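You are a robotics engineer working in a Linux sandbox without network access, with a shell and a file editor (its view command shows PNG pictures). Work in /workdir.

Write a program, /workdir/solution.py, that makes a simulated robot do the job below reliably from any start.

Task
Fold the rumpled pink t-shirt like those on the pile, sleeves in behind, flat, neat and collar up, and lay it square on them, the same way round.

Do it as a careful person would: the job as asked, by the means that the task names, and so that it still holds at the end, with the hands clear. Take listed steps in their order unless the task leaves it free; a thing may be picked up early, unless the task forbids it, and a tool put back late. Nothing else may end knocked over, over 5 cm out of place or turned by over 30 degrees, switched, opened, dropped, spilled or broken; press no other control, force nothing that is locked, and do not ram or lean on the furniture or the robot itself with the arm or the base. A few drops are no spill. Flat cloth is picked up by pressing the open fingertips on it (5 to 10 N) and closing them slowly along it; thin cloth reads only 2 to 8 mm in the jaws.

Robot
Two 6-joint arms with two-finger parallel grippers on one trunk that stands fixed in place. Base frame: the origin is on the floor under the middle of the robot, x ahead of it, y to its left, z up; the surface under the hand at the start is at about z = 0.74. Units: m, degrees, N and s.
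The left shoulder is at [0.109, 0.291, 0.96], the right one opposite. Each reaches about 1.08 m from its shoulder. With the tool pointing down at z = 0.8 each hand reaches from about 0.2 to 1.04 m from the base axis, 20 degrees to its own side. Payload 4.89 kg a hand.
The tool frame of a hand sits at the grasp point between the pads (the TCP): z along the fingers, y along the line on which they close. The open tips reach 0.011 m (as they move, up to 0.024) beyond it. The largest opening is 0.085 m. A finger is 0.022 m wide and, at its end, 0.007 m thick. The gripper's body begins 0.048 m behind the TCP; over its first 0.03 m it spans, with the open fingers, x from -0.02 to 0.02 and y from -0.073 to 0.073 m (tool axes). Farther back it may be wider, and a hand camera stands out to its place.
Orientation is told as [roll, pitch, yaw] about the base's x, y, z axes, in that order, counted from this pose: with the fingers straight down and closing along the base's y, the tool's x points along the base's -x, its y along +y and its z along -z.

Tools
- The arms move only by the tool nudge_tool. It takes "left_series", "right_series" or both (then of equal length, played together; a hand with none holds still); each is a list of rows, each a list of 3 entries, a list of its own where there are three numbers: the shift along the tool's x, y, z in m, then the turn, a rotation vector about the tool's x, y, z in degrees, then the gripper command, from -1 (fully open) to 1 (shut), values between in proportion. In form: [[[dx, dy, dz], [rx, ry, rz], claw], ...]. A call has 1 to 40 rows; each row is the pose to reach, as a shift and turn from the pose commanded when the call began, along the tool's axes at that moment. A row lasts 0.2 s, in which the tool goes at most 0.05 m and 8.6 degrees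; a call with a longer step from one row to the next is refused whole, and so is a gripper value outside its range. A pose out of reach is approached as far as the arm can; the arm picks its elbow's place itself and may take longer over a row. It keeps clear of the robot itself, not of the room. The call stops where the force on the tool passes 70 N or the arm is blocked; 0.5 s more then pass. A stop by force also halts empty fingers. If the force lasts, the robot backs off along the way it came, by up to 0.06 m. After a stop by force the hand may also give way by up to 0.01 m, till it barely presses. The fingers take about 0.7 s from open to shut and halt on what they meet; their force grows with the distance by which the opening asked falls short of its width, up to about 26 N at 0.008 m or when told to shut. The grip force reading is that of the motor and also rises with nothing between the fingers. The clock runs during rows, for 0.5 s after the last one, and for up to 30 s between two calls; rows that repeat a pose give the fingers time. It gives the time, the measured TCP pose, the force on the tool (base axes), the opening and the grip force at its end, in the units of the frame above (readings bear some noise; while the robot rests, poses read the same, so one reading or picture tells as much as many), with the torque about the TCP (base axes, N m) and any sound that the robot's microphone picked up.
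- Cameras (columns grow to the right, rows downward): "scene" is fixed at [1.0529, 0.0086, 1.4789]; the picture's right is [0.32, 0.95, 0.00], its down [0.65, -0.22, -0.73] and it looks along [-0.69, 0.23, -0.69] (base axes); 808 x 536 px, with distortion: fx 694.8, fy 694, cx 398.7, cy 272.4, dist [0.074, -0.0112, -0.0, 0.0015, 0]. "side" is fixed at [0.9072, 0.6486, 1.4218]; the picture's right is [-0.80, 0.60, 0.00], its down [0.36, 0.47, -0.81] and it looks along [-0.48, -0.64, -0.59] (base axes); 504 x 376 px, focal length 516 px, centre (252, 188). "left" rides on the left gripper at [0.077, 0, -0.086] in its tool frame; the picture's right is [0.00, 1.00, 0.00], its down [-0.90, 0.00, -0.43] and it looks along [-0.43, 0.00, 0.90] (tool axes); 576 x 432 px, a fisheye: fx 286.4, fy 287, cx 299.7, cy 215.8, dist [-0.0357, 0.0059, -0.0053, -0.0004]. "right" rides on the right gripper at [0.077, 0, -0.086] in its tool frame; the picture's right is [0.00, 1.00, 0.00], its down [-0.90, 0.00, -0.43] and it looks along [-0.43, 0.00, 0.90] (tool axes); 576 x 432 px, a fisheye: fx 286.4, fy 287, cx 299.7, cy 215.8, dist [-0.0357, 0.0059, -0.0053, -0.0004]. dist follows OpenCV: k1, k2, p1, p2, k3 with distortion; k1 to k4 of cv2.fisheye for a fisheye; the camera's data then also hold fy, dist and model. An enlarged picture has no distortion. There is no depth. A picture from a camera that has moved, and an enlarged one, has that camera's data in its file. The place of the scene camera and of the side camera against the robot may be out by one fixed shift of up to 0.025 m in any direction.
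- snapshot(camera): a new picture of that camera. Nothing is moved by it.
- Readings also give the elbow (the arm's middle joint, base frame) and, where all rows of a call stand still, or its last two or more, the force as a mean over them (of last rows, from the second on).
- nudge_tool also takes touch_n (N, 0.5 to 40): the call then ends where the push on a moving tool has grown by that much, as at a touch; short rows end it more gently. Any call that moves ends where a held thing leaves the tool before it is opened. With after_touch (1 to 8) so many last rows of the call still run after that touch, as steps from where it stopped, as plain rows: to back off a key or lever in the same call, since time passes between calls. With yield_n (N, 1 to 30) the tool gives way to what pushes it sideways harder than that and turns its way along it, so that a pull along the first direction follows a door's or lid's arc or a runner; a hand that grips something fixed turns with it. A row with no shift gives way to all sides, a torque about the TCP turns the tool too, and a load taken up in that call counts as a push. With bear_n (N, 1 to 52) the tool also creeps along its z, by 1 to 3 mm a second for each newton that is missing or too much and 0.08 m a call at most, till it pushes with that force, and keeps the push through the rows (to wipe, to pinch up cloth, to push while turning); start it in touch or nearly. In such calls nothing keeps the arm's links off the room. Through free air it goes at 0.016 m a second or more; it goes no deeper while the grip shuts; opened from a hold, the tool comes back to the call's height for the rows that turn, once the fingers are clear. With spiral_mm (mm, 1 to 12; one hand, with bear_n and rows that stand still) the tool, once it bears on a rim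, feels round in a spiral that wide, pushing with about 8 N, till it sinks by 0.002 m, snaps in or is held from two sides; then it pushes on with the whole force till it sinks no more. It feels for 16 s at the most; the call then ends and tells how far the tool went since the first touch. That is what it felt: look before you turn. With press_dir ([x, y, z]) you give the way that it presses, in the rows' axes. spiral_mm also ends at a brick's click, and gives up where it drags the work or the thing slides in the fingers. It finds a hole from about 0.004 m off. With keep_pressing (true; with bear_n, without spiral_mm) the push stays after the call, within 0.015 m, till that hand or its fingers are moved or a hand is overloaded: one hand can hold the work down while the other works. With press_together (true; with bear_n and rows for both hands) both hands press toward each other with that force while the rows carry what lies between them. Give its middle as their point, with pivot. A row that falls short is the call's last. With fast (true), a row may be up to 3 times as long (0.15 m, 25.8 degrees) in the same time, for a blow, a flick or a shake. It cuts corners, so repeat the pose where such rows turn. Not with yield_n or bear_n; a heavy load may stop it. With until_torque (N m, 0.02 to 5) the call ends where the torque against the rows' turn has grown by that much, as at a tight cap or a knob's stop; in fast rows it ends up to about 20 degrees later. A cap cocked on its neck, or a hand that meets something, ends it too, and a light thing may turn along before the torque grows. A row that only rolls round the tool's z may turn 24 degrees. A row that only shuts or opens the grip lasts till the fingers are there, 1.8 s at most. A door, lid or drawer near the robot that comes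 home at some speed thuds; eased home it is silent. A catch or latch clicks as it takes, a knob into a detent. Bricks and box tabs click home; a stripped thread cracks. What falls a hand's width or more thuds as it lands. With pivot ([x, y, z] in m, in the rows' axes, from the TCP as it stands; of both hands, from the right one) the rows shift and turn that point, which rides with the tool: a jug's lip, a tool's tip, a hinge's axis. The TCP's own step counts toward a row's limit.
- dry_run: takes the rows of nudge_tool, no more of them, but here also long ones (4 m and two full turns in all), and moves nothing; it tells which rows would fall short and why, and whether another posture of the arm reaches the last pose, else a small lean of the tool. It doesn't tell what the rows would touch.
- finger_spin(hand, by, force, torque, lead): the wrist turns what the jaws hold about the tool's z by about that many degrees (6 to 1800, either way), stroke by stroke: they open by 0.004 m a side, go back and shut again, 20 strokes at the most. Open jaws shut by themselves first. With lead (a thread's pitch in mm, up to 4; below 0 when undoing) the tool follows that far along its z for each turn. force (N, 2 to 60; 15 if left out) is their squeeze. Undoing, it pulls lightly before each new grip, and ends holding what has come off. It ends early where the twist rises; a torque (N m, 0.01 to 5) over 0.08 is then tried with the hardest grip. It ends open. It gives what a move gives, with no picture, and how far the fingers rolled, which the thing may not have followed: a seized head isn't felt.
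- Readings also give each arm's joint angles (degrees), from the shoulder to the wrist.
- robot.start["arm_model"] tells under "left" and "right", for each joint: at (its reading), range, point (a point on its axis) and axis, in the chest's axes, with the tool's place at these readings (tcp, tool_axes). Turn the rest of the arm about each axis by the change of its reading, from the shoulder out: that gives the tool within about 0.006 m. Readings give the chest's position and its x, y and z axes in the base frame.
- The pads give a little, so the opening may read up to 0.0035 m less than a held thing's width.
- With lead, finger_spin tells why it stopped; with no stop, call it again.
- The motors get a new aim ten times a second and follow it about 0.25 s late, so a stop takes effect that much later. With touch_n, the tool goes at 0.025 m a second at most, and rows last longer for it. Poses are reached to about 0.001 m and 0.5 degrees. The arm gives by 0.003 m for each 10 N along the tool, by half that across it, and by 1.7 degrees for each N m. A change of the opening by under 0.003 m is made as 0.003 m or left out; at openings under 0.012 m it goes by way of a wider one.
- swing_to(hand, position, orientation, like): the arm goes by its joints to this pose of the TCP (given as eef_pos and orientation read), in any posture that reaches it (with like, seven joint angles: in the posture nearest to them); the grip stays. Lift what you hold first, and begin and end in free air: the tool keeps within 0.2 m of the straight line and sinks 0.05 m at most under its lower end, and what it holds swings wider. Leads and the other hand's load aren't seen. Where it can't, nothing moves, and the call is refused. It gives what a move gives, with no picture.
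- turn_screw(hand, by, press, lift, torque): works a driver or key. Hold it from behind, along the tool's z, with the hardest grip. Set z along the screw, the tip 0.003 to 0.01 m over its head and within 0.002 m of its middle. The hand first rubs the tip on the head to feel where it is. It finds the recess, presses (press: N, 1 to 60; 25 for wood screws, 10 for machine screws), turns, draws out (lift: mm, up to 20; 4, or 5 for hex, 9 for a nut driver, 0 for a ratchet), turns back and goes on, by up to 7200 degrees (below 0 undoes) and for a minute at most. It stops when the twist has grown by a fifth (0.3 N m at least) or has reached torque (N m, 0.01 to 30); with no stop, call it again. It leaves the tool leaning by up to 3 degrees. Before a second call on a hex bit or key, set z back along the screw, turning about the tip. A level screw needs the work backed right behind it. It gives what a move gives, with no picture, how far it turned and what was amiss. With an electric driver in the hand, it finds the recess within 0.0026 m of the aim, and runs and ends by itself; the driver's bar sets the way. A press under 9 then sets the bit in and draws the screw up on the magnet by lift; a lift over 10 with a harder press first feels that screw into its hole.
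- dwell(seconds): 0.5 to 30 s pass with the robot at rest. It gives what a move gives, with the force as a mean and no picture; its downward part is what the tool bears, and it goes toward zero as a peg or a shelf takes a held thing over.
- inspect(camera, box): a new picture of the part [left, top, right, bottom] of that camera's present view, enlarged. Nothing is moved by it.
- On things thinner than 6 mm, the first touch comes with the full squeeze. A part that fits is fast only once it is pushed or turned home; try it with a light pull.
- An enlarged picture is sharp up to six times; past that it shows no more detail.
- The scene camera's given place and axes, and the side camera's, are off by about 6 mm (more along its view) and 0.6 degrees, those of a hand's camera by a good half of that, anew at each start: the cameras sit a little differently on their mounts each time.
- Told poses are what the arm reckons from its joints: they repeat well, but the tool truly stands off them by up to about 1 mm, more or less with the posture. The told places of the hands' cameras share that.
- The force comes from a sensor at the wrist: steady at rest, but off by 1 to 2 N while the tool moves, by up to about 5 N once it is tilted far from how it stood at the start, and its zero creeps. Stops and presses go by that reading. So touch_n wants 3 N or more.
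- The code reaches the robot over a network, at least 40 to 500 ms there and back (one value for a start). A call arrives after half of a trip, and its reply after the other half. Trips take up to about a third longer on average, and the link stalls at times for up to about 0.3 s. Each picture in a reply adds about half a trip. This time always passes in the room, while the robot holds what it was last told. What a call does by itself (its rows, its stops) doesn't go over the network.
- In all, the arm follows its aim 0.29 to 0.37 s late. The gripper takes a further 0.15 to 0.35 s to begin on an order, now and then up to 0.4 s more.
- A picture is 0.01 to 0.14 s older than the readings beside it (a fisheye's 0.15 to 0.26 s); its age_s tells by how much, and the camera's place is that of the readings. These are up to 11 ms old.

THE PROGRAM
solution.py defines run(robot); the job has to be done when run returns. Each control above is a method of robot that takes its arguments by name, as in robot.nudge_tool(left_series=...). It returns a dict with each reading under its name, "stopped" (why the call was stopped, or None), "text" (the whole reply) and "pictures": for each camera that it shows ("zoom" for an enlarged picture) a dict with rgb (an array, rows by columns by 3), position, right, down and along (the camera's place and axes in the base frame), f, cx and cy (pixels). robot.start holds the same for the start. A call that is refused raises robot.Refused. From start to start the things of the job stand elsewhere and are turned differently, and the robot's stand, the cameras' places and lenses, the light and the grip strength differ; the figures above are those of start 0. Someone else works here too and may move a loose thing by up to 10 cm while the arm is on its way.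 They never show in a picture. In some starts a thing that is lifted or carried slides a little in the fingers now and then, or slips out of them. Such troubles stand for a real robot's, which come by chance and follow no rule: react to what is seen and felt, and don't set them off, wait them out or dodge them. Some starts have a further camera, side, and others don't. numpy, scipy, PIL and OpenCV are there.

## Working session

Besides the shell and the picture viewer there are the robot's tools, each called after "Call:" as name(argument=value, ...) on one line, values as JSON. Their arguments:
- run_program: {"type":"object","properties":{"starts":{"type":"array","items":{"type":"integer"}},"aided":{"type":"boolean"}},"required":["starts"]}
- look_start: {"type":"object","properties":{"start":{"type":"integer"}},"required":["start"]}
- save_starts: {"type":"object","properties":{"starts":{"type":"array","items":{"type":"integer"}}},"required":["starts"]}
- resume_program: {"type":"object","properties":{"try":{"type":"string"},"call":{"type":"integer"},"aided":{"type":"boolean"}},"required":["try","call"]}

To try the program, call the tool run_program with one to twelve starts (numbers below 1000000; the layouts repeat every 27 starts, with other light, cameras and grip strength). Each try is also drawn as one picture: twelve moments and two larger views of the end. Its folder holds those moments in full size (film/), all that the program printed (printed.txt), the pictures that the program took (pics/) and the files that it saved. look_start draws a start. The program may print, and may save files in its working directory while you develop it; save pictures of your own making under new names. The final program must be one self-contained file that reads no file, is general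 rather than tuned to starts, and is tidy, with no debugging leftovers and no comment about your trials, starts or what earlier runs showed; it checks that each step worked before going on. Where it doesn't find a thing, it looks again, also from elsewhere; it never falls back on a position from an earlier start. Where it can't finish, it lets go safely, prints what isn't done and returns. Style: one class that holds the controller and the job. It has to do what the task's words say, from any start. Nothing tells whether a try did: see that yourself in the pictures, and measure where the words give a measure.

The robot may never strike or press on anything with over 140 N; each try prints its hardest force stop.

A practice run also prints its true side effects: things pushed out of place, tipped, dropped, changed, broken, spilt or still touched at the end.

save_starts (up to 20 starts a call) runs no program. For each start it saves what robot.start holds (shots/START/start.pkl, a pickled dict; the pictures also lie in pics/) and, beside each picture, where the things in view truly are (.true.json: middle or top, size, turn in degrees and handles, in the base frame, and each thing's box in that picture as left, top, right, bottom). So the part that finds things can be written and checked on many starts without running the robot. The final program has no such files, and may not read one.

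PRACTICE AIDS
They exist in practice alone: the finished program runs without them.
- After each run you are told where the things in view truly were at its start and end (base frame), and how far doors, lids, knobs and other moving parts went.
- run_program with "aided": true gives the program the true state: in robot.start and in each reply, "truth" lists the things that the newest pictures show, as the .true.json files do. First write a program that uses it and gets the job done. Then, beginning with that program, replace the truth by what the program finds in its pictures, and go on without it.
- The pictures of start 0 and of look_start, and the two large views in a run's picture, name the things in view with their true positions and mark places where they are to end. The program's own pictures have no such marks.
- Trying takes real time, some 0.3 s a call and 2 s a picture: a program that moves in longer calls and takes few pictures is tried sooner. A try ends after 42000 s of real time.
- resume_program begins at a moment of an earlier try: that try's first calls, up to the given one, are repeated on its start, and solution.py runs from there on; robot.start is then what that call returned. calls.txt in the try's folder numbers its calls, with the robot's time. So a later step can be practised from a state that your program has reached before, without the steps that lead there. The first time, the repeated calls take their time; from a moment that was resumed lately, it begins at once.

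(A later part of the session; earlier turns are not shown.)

```bash
cd /workdir; ls; ls dev dev/m; wc -l dev/m/*.py; cat mk.sh; cat dev/m/a.py
```

```text
dev
mk.sh
pics
runs
shots
solution.py
start0
dev:
cal.py
core.py
e1.py
e2.py
e3.py
e4.py
fake.py
fake2.py
fake3.py
fit.py
geo.py
hi.py
hi2.py
ids.txt
lib.py
m
mont.py
near.py
reach.py
st.py
t1.py
t2.py
t3.py

dev/m:
a.py
b.py
c.py
dbg.py
  374 dev/m/a.py
  393 dev/m/b.py
  376 dev/m/c.py
   77 dev/m/dbg.py
 1220 total
#!/bin/bash
# mk.sh [final]
cd /workdir/dev/m
if [ "$1" = final ]; then cat a.py b.py c.py | grep -v '#dev$' > /workdir/solution.py; else cat a.py b.py c.py dbg.py "$@" > /workdir/solution.py; fi
"""Spreads a rumpled t-shirt, folds it and lays it on the pile of folded ones.

The shirt is strung out from hand to hand until it is held by two corners, then lifted by its shoulders and
by its hem until it lies flat, face down, with its collar toward the robot. Both sides are folded in, the hem
is folded up to the collar, and the packet is turned over onto the pile with both hands.

Work is done in the table's frame: u runs away from the robot, v to the left, both from the near right corner.
Points and directions on the table are complex numbers u + iv. The pose of a hand is a row of seven numbers:
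u and v of the middle of its fingertips, their height over the table, yaw, pitch, roll and the opening.
"""
from itertools import product
from types import SimpleNamespace

import cv2
import numpy as np
from scipy import linalg, ndimage
from scipy.spatial.transform import Rotation

LEFT, RIGHT = BOTH = (0, 1)
NAMES = ("left", "right")
SIDE = (1, -1)
DOWN = np.diag([-1.0, 1.0, -1.0])
CAMERA = np.array([0.077, 0.0, -0.086])
OPEN = 0.085
TIME_LIMIT = 600.0

# How far each number of a pose may give way to keep the arms in reach and clear of things.
FREE = np.array([0.05, 0.05, 0.05, 40, 25, 25])
AIMED = np.array([0.02, 0.02, 0.01, 5, 3, 5])
HELD = np.array([0.002, 0.002, 0.001, 25, 20, 20])
PINCH = np.array([0.0003, 0.0003, 0.0001, 18, 20, 5])
FIXED = np.array([0.0001, 0.0001, 0.00005, 0.1, 0.1, 0.1])

# Half of the shirt's pattern: across from its middle (real), up from its hem (imaginary).
HEM, ARMPIT, CUFF, TIP = 0.152 + 0j, 0.152 + 0.252j, 0.196 + 0.236j, 0.243 + 0.314j
SHOULDER, COLLAR, NECK = 0.145 + 0.380j, 0.054 + 0.428j, 0.415j
MIDDLE, PRINT = 0.22j, 0.25j
FOLDED_WIDTH, FOLDED_LENGTH = 0.186, 0.226


def along(angle):
    return np.exp(1j * np.radians(angle))


def bearing(z):
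    return np.degrees(np.angle(z))


def unit(z):
    return z / max(abs(z), 1e-9)


def dot(a, b):
    return np.real(a * np.conj(b))


def wrap(angle, period=360.0):
    return (angle + period / 2) % period - period / 2


def plane(p):
    return p[..., 0] + 1j * p[..., 1]


def raised(z, height):
    return np.stack(np.broadcast_arrays(np.real(z), np.imag(z), height), -1)


def mirrored(z, side):
    return side * np.real(z) + 1j * np.imag(z)


def extreme(points, direction):
    return points[np.argmax(dot(points, direction))]


def resample(ring, count):
    ring = np.r_[ring, ring[:1]]
    run = np.r_[0, np.cumsum(abs(np.diff(ring)))]
    return np.interp(np.linspace(0, run[-1], count, endpoint=False), run, ring)


# ---- The arms

def tip_length(opening):
    """How far the fingertips stand out beyond the TCP."""
    return 0.011 + 0.057 * (np.sqrt(1 - (opening / 0.114 - 0.1045) ** 2) - 0.766)


def tool_pose(q):
    """TCP position and tool axes of poses."""
    angles = q[..., [3, 5, 4]].reshape(-1, 3) * [1, 1, -1]
    axes = (Rotation.from_euler("ZXY", angles, degrees=True).as_matrix() @ DOWN).reshape(q.shape[:-1] + (3, 3))
    p = q[..., :3] - tip_length(q[..., 6:]) * axes[..., 2]
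    p[..., 2] += 0.011 * abs(axes[..., 2, 0]) + (q[..., 6] / 2 + 0.007) * abs(axes[..., 2, 1])
    return p, axes


def arm_model(side, shoulder, q):
    """Balls that fill the arm at these poses (fingers first), their radii, and the room left in its joints."""
    def chain(a, b, count):
        return a[..., None, :] + np.linspace(0, 1, count)[:, None] * (b - a)[..., None, :]

    p, axes = tool_pose(q)
    x, y, z = np.moveaxis(axes, -1, 0)
    wrist = p - 0.242 * z
    out = plane(wrist - shoulder)
    heading = np.angle(out) + side * np.arcsin(0.134 / np.maximum(abs(out), 0.135))
    ahead, across = raised(np.exp(1j * heading), 0.0), raised(1j * np.exp(1j * heading), 0.0)
    link = np.cross(z, across)
    bend = np.linalg.norm(link, axis=-1)
    link /= bend[..., None] + 1e-9
    outer = wrist - 0.1 * link
    inner = outer + 0.134 * side * across
    span = np.linalg.norm(inner - shoulder, axis=-1, keepdims=True)
    line = (inner - shoulder) / span
    part = (span ** 2 + 0.425 ** 2 - 0.392 ** 2) / (2 * span)
    elbow = shoulder + part * line + np.sqrt(np.maximum(0.425 ** 2 - part ** 2, 1e-4)) * np.cross(line, across)
    twist = np.degrees(heading) - q[..., 3]
    twist += wrap(np.degrees(np.arctan2((y * link).sum(-1), -(x * link).sum(-1))) - twist)
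    half, inward = q[..., 6:] / 2, -side * across
    tips, knuckles = p + (tip_length(2 * half) - 0.012) * z, p - 0.058 * z
    parts = [(tips - half * y, tips + half * y, 2, 0.012),
             (p - 0.015 * z - (half + 0.012) * y, p - 0.015 * z + (half + 0.012) * y, 2, 0.016),
             (knuckles - (0.04 + half / 4) * y, knuckles + (0.04 + half / 4) * y, 2, 0.022),
             (p + 0.079 * x - 0.098 * z, p + 0.045 * x - 0.115 * z, 2, 0.024),
             (p - 0.09 * z, wrist - 0.04 * z, 6, 0.042),
             (wrist - 0.05 * link, outer - 0.04 * link, 3, 0.042),
             (outer - 0.045 * inward, inner - 0.03 * inward, 4, 0.042),
             (0.87 * inner + 0.13 * elbow, 0.13 * inner + 0.87 * elbow, 7, 0.043),
             (elbow - 0.02 * inward, elbow + 0.16 * inward, 3, 0.062),
             (shoulder + 0.138 * inward, 0.15 * shoulder + 0.85 * elbow + 0.138 * inward, 6, 0.056)]
    balls = np.concatenate([chain(a, b, count) for a, b, count, _ in parts], -2)
    radii = np.concatenate([np.full(count, radius) for _, _, count, radius in parts])
    joints = [0.812 - span[..., 0], span[..., 0] - 0.16, ((inner - shoulder) * ahead).sum(-1) - 0.04,
              0.002 * (170 - abs(twist)), 0.1 * (bend - 0.35)]
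    return balls, radii, joints


def least(gaps):
    """A smooth minimum over the last axis."""
    low = gaps.min(-1)
    return low - 0.002 * np.log(np.exp(np.maximum((low[..., None] - gaps) / 0.002, -20)).sum(-1))


def gap_between(a, a_radii, b, b_radii):
    squares = (a * a).sum(-1)[..., None] + (b * b).sum(-1)[..., None, :] - 2 * a @ np.swapaxes(b, -1, -2)
    return least((np.sqrt(np.maximum(squares, 1e-9)) - b_radii).min(-1) - a_radii)


def gap_to_box(balls, radii, low, high, height):
    beyond = np.maximum(raised(low, -1.0) - balls, balls - raised(high, height))
    return least(np.linalg.norm(np.maximum(beyond, 0), axis=-1) + np.minimum(beyond.max(-1), 0) - radii)


# ---- Pictures

def make_grid(low, high, cell):
    u, v = np.mgrid[low.real:high.real:cell, low.imag:high.imag:cell]
    return SimpleNamespace(low=low, cell=cell, at=u + 1j * v)


def fill(grid, polygon):
    z = (polygon - grid.low) * 16 / grid.cell
    mask = np.zeros(grid.at.shape, "u1")
    return cv2.fillPoly(mask, [np.round(np.c_[z.imag, z.real]).astype("i4")], 1, shift=4) > 0


def lookup(grid, field, z):
    i = np.clip(((z.real - grid.low.real) / grid.cell + 0.5).astype("i4"), 0, field.shape[0] - 1)
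    j = np.clip(((z.imag - grid.low.imag) / grid.cell + 0.5).astype("i4"), 0, field.shape[1] - 1)
    return field[i, j]


def outline(grid, mask):
    ring = max(cv2.findContours(mask.astype("u1"), cv2.RETR_EXTERNAL, cv2.CHAIN_APPROX_NONE)[0], key=len)
    return grid.at[ring[:, 0, 1], ring[:, 0, 0]]


def hull(points):
    return plane(cv2.convexHull(np.c_[points.real, points.imag].astype("f4"))[:, 0].astype(float))


def outside(grid, mask):
    return (ndimage.distance_transform_edt(~mask) * grid.cell).astype("f4")


def morph(mask, operation, radius):
    disc = cv2.getStructuringElement(cv2.MORPH_ELLIPSE, (2 * radius + 1, 2 * radius + 1))
    return cv2.morphologyEx(mask.astype("u1"), operation, disc) > 0


def opened(mask, radius):
    return morph(mask, cv2.MORPH_OPEN, radius)


def grown(mask, radius):
    return morph(mask, cv2.MORPH_DILATE, radius)


def shrunk(mask, radius):
    return morph(mask, cv2.MORPH_ERODE, radius)


def solid(mask, radius):
    return ndimage.binary_fill_holes(opened(morph(mask, cv2.MORPH_CLOSE, radius), radius))


def blobs(mask, smallest):
    """The connected parts of a mask, largest first."""
    labels, _ = ndimage.label(mask)
    sizes = np.bincount(labels.ravel())[1:]
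    return [labels == i + 1 for i in np.argsort(-sizes) if sizes[i] >= smallest]


def best_shift(fixed, moved, most):
    """The shift, in cells, that lays one picture best on another."""
    score = cv2.matchTemplate(np.pad(fixed.astype("f4"), most), moved.astype("f4"), cv2.TM_CCORR)
    shifts = plane(np.moveaxis(np.indices(score.shape), 0, -1) - most)
    return shifts.flat[np.argmax(score - 2 * abs(shifts))]


def top_view(pic, points, height):
    """What the fisheye picture shows at these points of a level plane; black where it shows nothing."""
    ray = raised(points, height) - pic["position"]
    off = ray @ pic["right"] + 1j * (ray @ pic["down"])
    angle = np.arctan2(abs(off), ray @ pic["along"])
    off *= angle * np.polyval([*pic["dist"][::-1], 1.0], angle ** 2) / np.maximum(abs(off), 1e-9)
    cols = np.where(angle < 1.0, pic["cx"] + pic["f"] * off.real, -9.0)
    rows = pic["cy"] + pic["fy"] * off.imag
    return cv2.remap(pic["rgb"], cols.astype("f4"), rows.astype("f4"), cv2.INTER_LINEAR)


def colours(pic, points, height):
    """Masks of the table's blue, the shirts' pink and their print's white."""
    r, g, b = np.moveaxis(cv2.GaussianBlur(top_view(pic, points, height).astype("f4"), (0, 0), 0.7), -1, 0)
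    blue = (b - r > 0.05 * b + 2) & (g > r) & (b > 60) & (r > 0.35 * b)
    vivid = (r - g > 0.22 * r) | ((r > 200) & (r - g > 12) & (b > g - 8))
    pink = vivid & (r > 70) & (g > 0.3 * r) & (b > 0.86 * g) & (r > b)
    white = (np.minimum(np.minimum(r, g), b) > 185) & (b > g - 22) & ~blue & ~pink
    return np.array([blue, pink, white])


def rim_at(view, point):
    """The point of the shirt's outline nearest to a point, and the outward direction there."""
    edge = view.ring[np.argmin(abs(view.ring - point))]
    return edge, unit(edge - view.cloth[abs(view.cloth - edge) < 0.025].mean())


def corner_at(view, point, outward):
    """The corner of the shirt's outline near a point."""
    edge, _ = rim_at(view, point)
    return rim_at(view, extreme(view.ring[abs(view.ring - edge) < 0.035], outward))


# ---- The shirt's pattern
# A lay tells how the pattern lies on the table: u, v, turn, then a normal's angle and an offset for each fold.

def whole(*half):
    return np.r_[half, mirrored(np.array(half), -1)[::-1]]


def make_pattern():
    grid = make_grid(-0.6 - 0.4j, 0.6 + 0.8j, 0.003)
    off_cloth = outside(grid, fill(grid, whole(HEM, ARMPIT, CUFF, TIP, SHOULDER, COLLAR, NECK)))
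    from_armhole = abs(mirrored(grid.at, np.sign(grid.at.real)) - (ARMPIT + SHOULDER) / 2)
    body = resample(whole(HEM, ARMPIT, SHOULDER, COLLAR, NECK), 70)
    sleeves = whole(*resample(np.array([ARMPIT, CUFF, TIP, SHOULDER]), 14)[1:-4])
    weights = np.r_[np.ones(len(body)), np.full(len(sleeves), 0.35)]
    return SimpleNamespace(grid=grid, off_cloth=off_cloth, rim=np.r_[body, sleeves],
                           weights=(weights / weights.sum()).astype("f4"),
                           off_reach=np.minimum(off_cloth, 0.008 + np.maximum(from_armhole - 0.125, 0)).astype("f4"))


PATTERN = make_pattern()


def creases(lays):
    return [(np.exp(1j * lays[:, k:k + 1]).astype("c8"), lays[:, k + 1:k + 2].astype("f4"))
            for k in range(3, lays.shape[1], 2)]


def laid(lays, points):
    """Where points of the pattern lie on the table."""
    z = (np.asarray(points) - MIDDLE).astype("c8")[None]
    for normal, offset in creases(lays):
        z = z - 2 * normal * np.maximum(dot(z, normal) - offset, 0)
    return z * np.exp(1j * lays[:, 2:3]).astype("c8") + plane(lays).astype("c8")[:, None]


def layers(lays, points):
    """The points of the pattern at points of the table, layer by layer, each with how far it is beyond a fold."""
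    z = (points.astype("c8") - plane(lays).astype("c8")[:, None]) * np.exp(-1j * lays[:, 2:3]).astype("c8")
    found = [(z, np.float32(0))]
    for normal, offset in creases(lays)[::-1]:
        unfolded = []
        for z, beyond in found:
            over = dot(z, normal) - offset
            unfolded += [(z, np.maximum(beyond, over)), (z - 2 * normal * over, np.maximum(beyond, over))]
        found = unfolded
    return [(z + np.complex64(MIDDLE), beyond) for z, beyond in found]


def fit_pattern(view, folds):
    """The misfit and the lay with so many folds that explains the shirt's outline best."""
    def misfit(lays):
        over = np.minimum(lookup(view.grid, off_shirt, laid(lays, PATTERN.rim)), 0.05)
        bare = [np.maximum(lookup(PATTERN.grid, PATTERN.off_reach, z), beyond) for z, beyond in layers(lays, rim)]
        return np.sqrt(over ** 2 @ PATTERN.weights + 2 * (np.minimum(np.min(bare, 0), 0.05) ** 2).mean(1))

    off_shirt, rim = outside(view.grid, view.mask), resample(view.ring, 90)
    rng = np.random.default_rng(folds)
    lays = rng.random(((600, 6000, 14000)[folds], 3 + 2 * folds)) * ([0, 0, 2 * np.pi] + [2 * np.pi, 0.2] * folds)
    z = laid(lays, PATTERN.rim)
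    for axis, part in enumerate((np.real, np.imag)):
        lays[:, axis] = (part(rim).max() + part(rim).min() - part(z).max(1) - part(z).min(1)) / 2
    cost = misfit(lays)
    scale = np.array([0.01, 0.01, 0.07] + [0.1, 0.012] * folds)
    for count, rounds, tries, step in ((288, 8, 10, 1.3), (48, 10, 24, 0.7), (12, 14, 40, 0.3)):
        best = np.argsort(cost)[:count]
        lays, cost = lays[best], cost[best]
        for _ in range(rounds):
            nudge = rng.normal(size=(count, tries, len(scale))) * rng.uniform(0.1, 1, (count, tries, 1))
            near = np.concatenate([lays[:, None], lays[:, None] + step * scale * nudge], 1)
            costs = misfit(near.reshape(-1, len(scale))).reshape(count, -1)
            lays, cost = near[np.arange(count), costs.argmin(1)], costs.min(1)
    return cost.min(), lays[[cost.argmin()]]


def find_handle(view, lay, side, start, end, ideal):
    """The best place to take one half of the shirt along an edge of its pattern."""
    inward = unit(1j * (end - start))
    inward *= np.sign(dot(inward, MIDDLE - start))
    found = []
    for point in np.linspace(start, end, 16):
        spot, inner, nearer = laid(lay, mirrored(point + np.array([0, 0.01 * inward, 0.01 * inward - 0.02]), side))[0]
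        edge, out = corner_at(view, spot, rim_at(view, spot)[1]) if point == HEM else rim_at(view, spot)
        foreign = 0.0
        for z, beyond in layers(lay, edge - 0.012 * out + 0.015 * np.array([0, 1, -1, 1j, -1j])):
            there = (lookup(PATTERN.grid, PATTERN.off_cloth, z) < 0.004) & (beyond < 0.004)
            foreign = max(foreign, np.max(abs(z - mirrored(point, side)) * there))
        off = abs(edge - spot) - (0.025 if point == HEM else 0.012)
        cost = abs(point.real - ideal) + 3 * max(0, off) + 3 * max(0, foreign - 0.06)
        cost += min((edge - 0.01 * out).real, (edge - 0.01 * out).imag) < 0
        found.append(SimpleNamespace(cost=cost, point=mirrored(point, side), edge=edge, out=out,
                                     inward=unit(nearer - inner)))
    return min(found, key=lambda handle: handle.cost)


def flat_frame(view, lay):
    """Origin and across direction of the pattern of a shirt that lies open, and its worst flaw (1 is tolerable)."""
    across = np.exp(1j * lay[0, 2])
    origin = plane(lay)[0] - MIDDLE * across
    ring = (view.ring - origin) / across
    top = ring[(ring.imag > 0.34) & (abs(ring.real) < 0.12)]
    if len(top) < 20:
        return origin, across, np.inf
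    profile = np.array([NECK, NECK + 0.03, COLLAR, SHOULDER, TIP])
    shifts = np.arange(-0.03, 0.03, 0.001)
    rise = top.imag - np.interp(abs(top.real - shifts[:, None]), profile.real, profile.imag)
    best = np.argmin(rise.std(1))
    neck = NECK + shifts[best] + 1j * rise[best].mean()
    hem = (extreme(ring, 1 - 1j) + extreme(ring, -1 - 1j)) / 2
    origin, across = origin + neck * across, across * unit(neck - hem) / 1j
    origin -= NECK * across
    flaws = [rise[best].std() / 0.005, abs(abs(neck - hem) - NECK.imag + 0.004) / 0.022]
    for side in SIDE:
        half = mirrored((view.ring - origin) / across, side)
        seam = half[(half.real > 0.06) & (abs(half.imag - 0.13) < 0.07)]
        sleeve = half[abs(half.imag - 0.29) < 0.07]
        flaws += [abs(seam.real - HEM.real).max(initial=0) / 0.017, abs(extreme(half, 1 - 1j) - HEM) / 0.028,
                  abs(half - SHOULDER).min() / 0.015, (0.21 - sleeve.real.max(initial=0)) / 0.03]
    note("   flaws", np.round(flaws, 2).tolist())  #dev
    return origin, across, max(flaws)
```

```bash
cd /workdir; cat dev/m/b.py
```

```text
class ShirtFolder:
    """Controls the robot and does the job. A step that fails raises RuntimeError."""

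    def __init__(self, robot):
        self.robot, self.state = robot, robot.start
        self.origin, self.axes = np.array([0.0, 0.0, 0.74]), np.eye(3)
        self.level = np.zeros(2)
        self.opening = [OPEN, OPEN]
        self.grid = make_grid(-0.08 - 0.08j, 0.78 + 0.86j, 0.002)
        self.neighbours, self.pile, self.pile_top = [], None, 0.045
        self.near = self.mid = self.centre = self.span = 0.0
        self.bare = None

    # ---- Readings

    def local(self, point):
        return (np.asarray(point, float) - self.origin) @ self.axes

    @property
    def forward(self):
        return plane(self.axes[0])

    def shoulder(self, hand):
        return self.local(np.add(self.state["chest position"], [0.06, 0.42 * SIDE[hand], 0.0]))

    def heading(self, hand, point):
        """The yaw at which the hand's last joint is in the middle of its range."""
        out = point - plane(self.shoulder(hand))
        return bearing(out) + SIDE[hand] * np.degrees(np.arcsin(0.134 / max(abs(out), 0.135)))

    def pose(self, hand):
        turn = Rotation.from_euler("xyz", self.state[NAMES[hand] + "_orientation"], degrees=True).as_matrix()
        yaw, roll, pitch = Rotation.from_matrix(self.axes.T @ turn).as_euler("ZXY", degrees=True)
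        joints = self.state[NAMES[hand] + "_joint angles"]
        wound = bearing(self.forward) - joints[0] + joints[6]
        q = np.array([0, 0, 0, wound + wrap(yaw - wound), -pitch, roll, self.opening[hand]])
        q[:3] = self.local(self.state[NAMES[hand] + "_eef_pos"]) - tool_pose(q)[0] - [0, 0, self.level[hand]]
        return q

    def place(self, hand):
        return plane(self.pose(hand))

    def holds(self, hand):
        return self.opening[hand] == 0 and self.state[NAMES[hand] + "_grip_width"] > 0.0008

    def picture(self, hand):
        pic = self.robot.snapshot(camera=NAMES[hand])["pictures"][NAMES[hand]]
        return dict(pic, position=self.local(pic["position"]),
                    **{axis: np.asarray(pic[axis]) @ self.axes for axis in ("right", "down", "along")})

    # ---- Moving

    def room(self, poses):
        """Everything that has to stay positive for these poses of both hands, in metres."""
        gaps, arms = [], []
        for hand in BOTH:
            balls, radii, joints = arm_model(SIDE[hand], self.shoulder(hand), poses[..., hand, :])
            body, lower = balls[..., 4:21, :], balls[..., :21, :]
            gaps += joints + [
                least(body[..., 2] - radii[4:21]) - 0.008,
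                least(dot(plane(lower) - plane(self.shoulder(hand)), self.forward) - radii[:21]) - 0.07,
                gap_between(balls[..., :14, :], radii[:14], balls[..., -6:, :], radii[-6:]) - 0.035,
                gap_between(balls[..., :8, :], radii[:8], balls[..., 17:28, :], radii[17:28]) - 0.005]
            gaps += [gap_to_box(lower, radii[:21], *box) for box in self.neighbours]
            if self.pile is not None:
                corners = extreme(self.pile, -1).real + 1j * self.span, self.pile.real.max() + 1j * self.pile.imag.max()
                gaps.append(gap_to_box(body, radii[4:21], *corners, self.pile_top + 0.005))
            arms += [balls, radii]
        return np.stack(gaps + [gap_between(*arms) - 0.006], -1)

    def relax(self, wish, give, tie=0.0):
        """The poses nearest to the wished ones that leave room, and what each costs; tie smooths a path."""
        def poses(shifts):
            q = np.repeat(wish[:, None], shifts.shape[1], 1)
            q[..., :6] += shifts.reshape(count, -1, 2, 6) * give[:, None]
            return q

        def strain(shifts):
            q = poses(shifts)
            return 6 * np.logaddexp(0, -np.concatenate([self.room(q), q[..., 2] - lowest], -1) / 0.003)

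        count = len(wish)
        lowest = np.minimum(wish[:, None, :, 2], 0.08) - 0.015
        steps = np.eye(count) - np.eye(count, k=-1)
        chain = np.eye(count) + tie * steps.T @ steps
        curved = (500 * np.radians(give) ** 2 * [0, 0, 0, 0.3, 1, 1]).reshape(count, 12)
        shift = np.zeros((count, 12))
        cost = (strain(shift[:, None])[:, 0] ** 2).sum(-1)
        for _ in range(40 if cost.max() > 0.02 else 0):
            probes = strain(shift[:, None] + 0.005 * np.eye(13, 12, -1))
            slopes = (probes[:, 1:] - probes[:, :1]) / 0.005
            stiffness = np.kron(chain, np.eye(12)) + linalg.block_diag(*(slopes @ np.swapaxes(slopes, 1, 2)))
            stiffness += np.diag((curved * probes[:, 0].max(-1, keepdims=True)).ravel())
            pull = chain @ shift + (slopes @ probes[:, 0, :, None])[..., 0]
            step = np.linalg.solve(stiffness, -pull.ravel()).reshape(count, 1, 12)
            trials = shift[:, None] + np.array([0, 0.1, 0.4, 1, 2.5])[:, None] * step
            costs = (strain(trials) ** 2).sum(-1) + (trials * np.tensordot(chain, trials, 1)).sum(-1)
            best = np.arange(count), costs.sum(0).argmin() if tie else costs.argmin(1)
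            before, shift, cost = cost, trials[best], costs[best]
            if (abs(before - cost) < 0.01 + 0.003 * abs(cost)).all():
                break
        return poses(shift[:, None])[:, 0], cost

    def waypoint(self, last, at=None, height=None, yaw=None, lean=None, opening=None, pose=None, **_):
        """The pose that follows `last`; lean is the way the fingers point, as long as their angle from upright."""
        q = np.array(last if pose is None else pose, float)
        tilt = complex(q[4], q[5]) * along(q[3]) if lean is None else lean
        if at is not None:
            q[:2] = at.real, at.imag
        for k, value in ((2, height), (3, yaw), (6, opening)):
            q[k] = q[k] if value is None else value
        tilt *= along(-q[3])
        q[4:6] = tilt.real, tilt.imag
        return q

    def resting_give(self, hand):
        return FREE if self.opening[hand] > 0 and self.pose(hand)[2] > 0.06 else FIXED

    def plan(self, ways, speed):
        """Poses of both hands, row by row, that lead through the waypoints."""
        path = [np.array([self.pose(hand) for hand in BOTH])]
        gives = [np.array([ways[hand][0].get("give", HELD) if hand in ways else self.resting_give(hand)
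                           for hand in BOTH])]
        turn_rate = 20.0 if speed > 0.24 else 8.0
        for k in range(max(map(len, ways.values()))):
            start, goal, give, rows = path[-1], path[-1].copy(), gives[-1].copy(), 1
            for hand, way in ways.items():
                if k < len(way):
                    goal[hand] = self.waypoint(start[hand], **way[k])
                    give[hand] = way[k].get("give", give[hand])
                    change = goal[hand] - start[hand]
                    rows = max(rows, way[k].get("rows", 1), np.linalg.norm(change[:3]) / (0.2 * speed),
                               np.linalg.norm(change[3:6]) / turn_rate)
            rows = int(np.ceil(rows - 1e-6))
            path += list(np.linspace(start, goal, rows + 1)[1:])
            gives += list(np.geomspace(gives[-1], give, rows + 1)[1:])
        eased, _ = self.relax(np.array(path[1:]), np.array(gives[1:]), tie=4.0)
        self.debug_plan(np.array(path[1:]), eased)  #dev
        if self.room(eased).min() < min(-0.008, self.room(path[0]).min() - 0.002):
            raise RuntimeError("the arms find no clear way")
        rows = [path[0]]
        for goal in eased:
            (p, axes), (p_next, axes_next) = tool_pose(rows[-1]), tool_pose(goal)
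            turn = np.degrees(Rotation.from_matrix(np.swapaxes(axes, 1, 2) @ axes_next).magnitude().max())
            shift = np.linalg.norm(p_next - p, axis=1).max()
            parts = max(1, shift / (0.14 if speed > 0.24 else 0.047), turn / (24.0 if speed > 0.24 else 8.2))
            rows += list(np.linspace(rows[-1], goal, int(np.ceil(parts)) + 1)[1:])
        return np.array(rows[1:])

    def move(self, ways, speed=0.3, keep=(), touch=None):
        """Takes hands through their waypoints, checking that those in `keep` go on holding the shirt.

        With touch, the move ends at that force, and the result tells whether it did.
        """
        rows, setbacks = self.plan(ways, speed), 0
        options = {"touch_n": touch} if touch else {"fast": True} if speed > 0.24 else {}
        while len(rows):
            part, series = rows[:40], {}
            for hand in BOTH:
                (p, axes), (goals, turns) = tool_pose(self.pose(hand)), tool_pose(part[:, hand])
                shifts, turns = (goals - p) @ axes, Rotation.from_matrix(axes.T @ turns).as_rotvec(degrees=True)
                claws = np.clip(1 - 2 * part[:, hand, 6] / OPEN, -1, 1)
                if hand in ways or abs(shifts).max() > 0.002 or abs(turns).max() > 1:
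                    series[NAMES[hand] + "_series"] = list(map(list, zip(shifts.tolist(), turns.tolist(), claws.tolist())))
            try:
                self.state = self.robot.nudge_tool(**series, **options)
            except self.robot.Refused as refusal:
                raise RuntimeError(f"a move was refused: {refusal}") from refusal
            now = np.array([self.pose(hand) for hand in BOTH])
            now[:, 6] = [self.state[name + "_grip_width"] for name in NAMES]
            off = np.linalg.norm((part - now) * [1, 1, 1, 0.002, 0.002, 0.002, 0.5], axis=-1).max(1)
            done = len(part) if touch or off[-1] < 0.02 and not self.state["stopped"] else off.argmin()
            now[:, 6] = self.opening = part[min(done, len(part) - 1), :, 6].tolist()
            self.debug_move(part)  #dev
            if not all(map(self.holds, keep)):
                raise RuntimeError("the shirt slipped out of a hand")
            if touch:
                return bool(self.state["stopped"])
            setbacks += done < len(part)
            if setbacks > 1 or off.min() > 0.06:
                raise RuntimeError("an arm did not get through: " + (self.state["stopped"] or "it fell short"))
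            rows = rows[done:]
            if len(rows):
                rows = np.concatenate([np.linspace(now, rows[0], 3, endpoint=False)[1:], rows])
        return False

    def rise(self, hand, height=0.09):
        return dict(height=max(height, self.pose(hand)[2]), give=np.maximum(HELD, FREE * [0.1, 0.1, 0, 0, 0, 0]))

    def touch_down(self, hand, point, floor):
        """The height at which the fingertips meet what is at this point."""
        stance, _ = self.stance({hand: SimpleNamespace(at=point, out=1j * along(self.heading(hand, point)))}, 0.05, floor)
        self.move({hand: [dict(pose=stance[hand], height=floor + 0.16, give=FREE),
                          dict(height=floor + 0.03, give=PINCH)]}, 0.4)
        touched = self.move({hand: [dict(height=floor - 0.03, give=FIXED)]}, 0.02, touch=5)
        height = self.pose(hand)[2] + 0.0003 * self.state[NAMES[hand] + "_force"][2]
        self.move({hand: [dict(height=floor + 0.06, give=PINCH), dict(height=floor + 0.2, give=FREE)]}, 0.4)
        if not touched:
            raise RuntimeError("nothing was felt under the fingertips")
        return height

    # ---- Pinching and letting go

    def stance(self, grips, opening, floor=0.0):
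        """Poses of both hands for pinches, and what they cost.

        A grip has `at` (between the fingertips) and `out` (the line of closing). It may have `lean`, a liked
        `yaw`, a `twist` to be made later, and `play`, the angle by which the line of closing may give way.
        """
        choices, give = [], []
        for hand in BOTH:
            if hand not in grips:
                choices.append([(self.pose(hand), 0.0)])
                give.append(self.resting_give(hand))
                continue
            grip = SimpleNamespace(**{"lean": 0j, "twist": 0.0, "play": PINCH[3], **vars(grips[hand])})
            home = self.heading(hand, grip.at)
            liked = getattr(grip, "yaw", home - 40 * SIDE[hand])
            yaws = home + wrap(bearing(grip.out) - 90 - home, 180) + np.array([-180, 0, 180])
            choices.append([(self.waypoint(np.zeros(7), grip.at, floor, yaw, grip.lean, opening),
                             ((yaw - liked) / 90) ** 2 + (max(0, abs(yaw + grip.twist - home) - 140) / 30) ** 2)
                            for yaw in yaws if abs(yaw - home) < 190])
            give.append(np.r_[PINCH[:3], grip.play, PINCH[4:]])
        pairs = list(product(*choices))
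        poses, cost = self.relax(np.array([[a[0], b[0]] for a, b in pairs]), np.array([give] * len(pairs)))
        cost = cost + [a[1] + b[1] for a, b in pairs] + 100 * (self.room(poses).min(-1) < -0.004)
        return poses[cost.argmin()], cost.min()

    def pinch(self, grips, opening=0.045, floor=0.0, hover=0.03, steady=False, keep=()):
        """Presses the open fingertips on the cloth and closes them; steady keeps the inner finger in its place."""
        stance, cost = self.stance(grips, opening, floor)
        note("   stance", np.round(stance, 3).tolist(), round(cost, 1))  #dev
        if cost > 100:
            raise RuntimeError("the place to pinch is out of reach")
        self.move({hand: [self.rise(hand), dict(pose=stance[hand], height=floor + hover + 0.08, give=FREE / 3),
                          dict(pose=stance[hand], height=floor + hover, give=FIXED)] for hand in grips}, 0.55, keep)
        for deeper in (0.0, 0.002):
            ways = {}
            for hand in (hand for hand in grips if not self.holds(hand)):
                line = 1j * along(stance[hand, 3])
                line *= np.sign(dot(line, grips[hand].out))
                start, low = plane(stance[hand]) - 2 * deeper * line, floor - deeper
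                ways[hand] = [dict(height=floor + 0.03, give=FIXED), dict(opening=opening)] if deeper else []
                ways[hand] += [dict(at=start, height=low + 0.01, give=FIXED), dict(height=low + 0.002), dict(height=low)]
                # A slight sideways jog keeps each row to its nominal time while the fingers close.
                ways[hand] += [dict(at=start - steady * line * (1 - share) * opening / 2 + 0.0012j * line * (k % 2 == 0),
                                    opening=share * opening) for k, share in enumerate((1, 0.7, 0.35, 0, 0, 0))]
            self.move(ways, 0.3, keep)
            if all(map(self.holds, grips)):
                return
        raise RuntimeError("the fingers closed on nothing")

    def release(self, sweeps, opening=0.03):
        """Opens the hands, strokes the pinched edge flat along `sweeps` and lifts them."""
        ways = {}
        for hand, sweep in sweeps.items():
            point, height = self.place(hand), self.pose(hand)[2]
            ways[hand] = [dict(opening=opening, give=FIXED), dict(at=point + 0.1 * sweep, give=HELD),
                          dict(at=point + sweep, height=height + 0.004, rows=2),
                          dict(at=point + 1.1 * sweep, height=height + 0.07, give=HELD * [5, 5, 1, 1, 1, 1])]
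        self.move(ways, 0.35)

    # ---- Looking

    def viewpoint(self, hand, target, height, aside):
        """The pose nearest to straight above the target, within reach, from which the hand's camera sees it."""
        yaw = bearing(self.forward) / 2 - 8 * SIDE[hand]
        for back in np.arange(0.04, 0.6, 0.02):
            q = np.array([0, 0, 0, yaw, np.degrees(np.arctan2(back, height)) - 10, 0, OPEN])
            p, axes = tool_pose(q)
            q[:3] = raised(target + (1j * aside * SIDE[hand] - back) * along(yaw), height) - axes @ CAMERA - p
            if arm_model(SIDE[hand], self.shoulder(hand), q)[2][0] > 0.02:
                break
        return q

    def survey(self):
        """Finds the table, the pile and the heap, from more than one place if need be."""
        for ahead, aside, height in ((0.42, 0.04, 0.52), (0.55, 0.1, 0.58), (0.4, -0.1, 0.58), (0.45, 0.25, 0.58)):
            self.move({hand: [self.rise(hand, 0.33), dict(at=ahead + 1j * (aside + 0.28 * SIDE[hand]), height=height,
                                                          yaw=0, lean=3, opening=OPEN, give=AIMED)]
                       for hand in BOTH}, 0.4)
            if self.read_table([self.picture(hand) for hand in BOTH]):
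                return
        raise RuntimeError("the shirt and the pile were not found")

    def read_table(self, pics):
        """Sets the table's frame and the pile's outline from two pictures; tells whether both were seen."""
        grid = make_grid(0.1 - 0.9j, 1.25 + 0.95j, 0.004)
        tops = blobs(opened(np.any([colours(pic, grid.at, 0.0)[0] for pic in pics], 0), 2), 8000)
        if not tops:
            return False
        table = tops[0]
        within = fill(grid, hull(grid.at[table]))
        blue, pink, white = np.any([colours(pic, grid.at, 0.03) for pic in pics], 0)
        pink &= within & ~blue
        fabric = opened(solid(pink | (white & within & ~blue & grown(opened(pink, 2), 8)), 1), 3)
        for radius in range(8, 20):
            cores = blobs(opened(fabric, radius), 600)[:2]
            if len(cores) == 2:
                break
        else:
            return False
        gaps = [ndimage.distance_transform_edt(~core) for core in cores]
        things = [grid.at[fabric & (gaps[i] < np.minimum(gaps[1 - i], 0.45 * radius))] for i in (0, 1)]
        boxes = [np.prod(cv2.minAreaRect(np.c_[z.real, z.imag].astype("f4"))[1]) for z in things]
        heap, pile = (things[i] for i in np.argsort([len(z) ** 2 / box for z, box in zip(things, boxes)]))
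        rim = grid.at[grown(table, 1) & ~table & ~shrunk(within, 3)]
        angle = max(np.arange(0, 90, 0.5), key=lambda a: sum(
            (np.bincount(np.round((dot(rim, along(a + q)) + 2) / grid.cell).astype(int)) ** 2).sum() for q in (0, 90)))
        to_pile = bearing(pile.mean() - heap.mean())
        turn = along(to_pile - 90 + wrap(angle - to_pile, 90))
        top, heap = grid.at[table] / turn, heap.mean() / turn
        corner = complex(np.percentile(top.real[abs(top.imag - heap.imag) < 0.2], 0.1),
                         np.percentile(top.imag[abs(top.real - heap.real) < 0.2], 0.1))
        self.origin = self.origin + raised(corner * turn, 0.0)
        self.axes = Rotation.from_euler("z", np.angle(turn)).as_matrix()
        self.bare = grid.at[shrunk(table & ~pink, 16)] / turn - corner
        self.set_pile(hull(pile / turn - corner))
        middle = pile.mean() / turn - corner
        # Other things stand behind the pile and beyond it.
        self.neighbours = [(middle + 0.14 - 0.08j, middle + 1 + 1j, 0.13), (middle - 0.25 + 0.13j, middle + 1 + 1j, 0.27)]
        note("table", np.round(self.origin, 3), round(bearing(turn), 1), "heap", np.round(heap - corner, 3), "pile", np.round(middle, 3), "span %.3f near %.3f mid %.3f" % (self.span, self.near, self.mid))  #dev
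        return True

    def set_pile(self, ring):
        """Notes where the pile is and chooses the place to work beside it."""
        self.pile, self.span = ring, ring.imag.min()
        robot = plane(self.local([0, 0, 0]))
        widest = max(self.span - 0.26, self.span / 2)
        self.mid = np.clip((robot + 0.85 * self.forward).imag, min(0.26, widest), widest)
        self.near = max(0.012, (0.40 - dot(1j * self.mid - robot, self.forward)) / self.forward.real)
        self.centre = complex(self.near + 0.2, self.mid)

    def feel_table(self):
        for hand in BOTH:
            spots = self.bare[(self.bare.imag < self.span - 0.05) & (self.bare.real > self.near)]
            spots = spots[abs(spots - plane(self.shoulder(hand))) < 0.92]
            if len(spots):
                spot = spots[np.argmin(abs(spots - self.centre - 0.15j * SIDE[hand]))]
                self.level[hand] += self.touch_down(hand, spot, 0.0)
                self.move({hand: [dict(pose=self.viewpoint(hand, self.centre, 0.55, 0.2), give=FREE)]}, 0.6)
        note("level", self.level)  #dev

    def follow_pile(self, pic):
        """Keeps up with the pile, should somebody have moved it."""
        grid = make_grid(self.pile.mean() - 0.3 - 0.3j, self.pile.mean() + 0.3 + 0.3j, 0.005)
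        blue, pink, white = colours(pic, grid.at, 0.03)
        pile = fill(grid, self.pile)
        shift = grid.cell * best_shift(1.0 * (pink | white) - blue, 1.3 * pile - 0.3 * grown(pile, 4), 24)
        if abs(shift) > 0.025:
            note("   PILE MOVED", shift)  #dev
            self.set_pile(self.pile + shift)

    def see(self, pics, height=0.004):
        """The loose shirt as these pictures show it, or None."""
        grid = self.grid
        hidden = fill(grid, self.pile)
        for pic in pics:
            eye, rise = plane(pic["position"]), pic["position"][2]
            hidden |= fill(grid, eye + (self.pile - eye) * (rise - height) / (rise - 0.05)) & (grid.at.imag > self.span)
        shown = ~grown(hidden, 5)
        seen = [colours(pic, grid.at, height) for pic in pics]
        if len(pics) == 2:
            around = grown((seen[0][1] | seen[1][1]) & shown, 12) & shown
            shift = grid.cell * best_shift(*[(1.0 * pink - blue) * around for blue, pink, _ in seen], 8)
            seen = [colours(pic, grid.at + side * shift / 2, height) for pic, side in zip(pics, SIDE)]
        blue, pink, white = np.any(seen, 0)
        white &= (grid.at.real > 0.012) & (grid.at.imag > 0.012) & ~pink
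        fabric = solid((pink | white) & ~blue, 2)
        parts = blobs(opened(fabric & shown, 3), 600)[:4]
        if not parts:
            self.debug_view(pics, None)  #dev
            return None
        mask = grown(max(parts, key=lambda part: (part & pink).sum()), 3) & fabric
        view = SimpleNamespace(grid=grid, mask=mask, cloth=grid.at[mask], ring=outline(grid, mask),
                               area=mask.sum() * grid.cell ** 2, print=grid.at[opened(white & shrunk(mask, 3), 2)])
        self.debug_view(pics, view)  #dev
        return view

    def look(self):
        """Looks at the shirt from above with both hands, from other places too if it isn't there."""
        for offset in (0, 0.15j, 0.15, -0.1 - 0.1j):
            self.move({hand: [dict(self.rise(hand), opening=OPEN),
                              dict(pose=self.viewpoint(hand, self.centre + offset, 0.55, 0.2), give=AIMED)]
                       for hand in BOTH}, 0.6)
            pics = [self.picture(hand) for hand in BOTH]
            self.follow_pile(pics[LEFT])
            view = self.see(pics)
            if view:
                return view
        raise RuntimeError("the shirt is not in sight")
```

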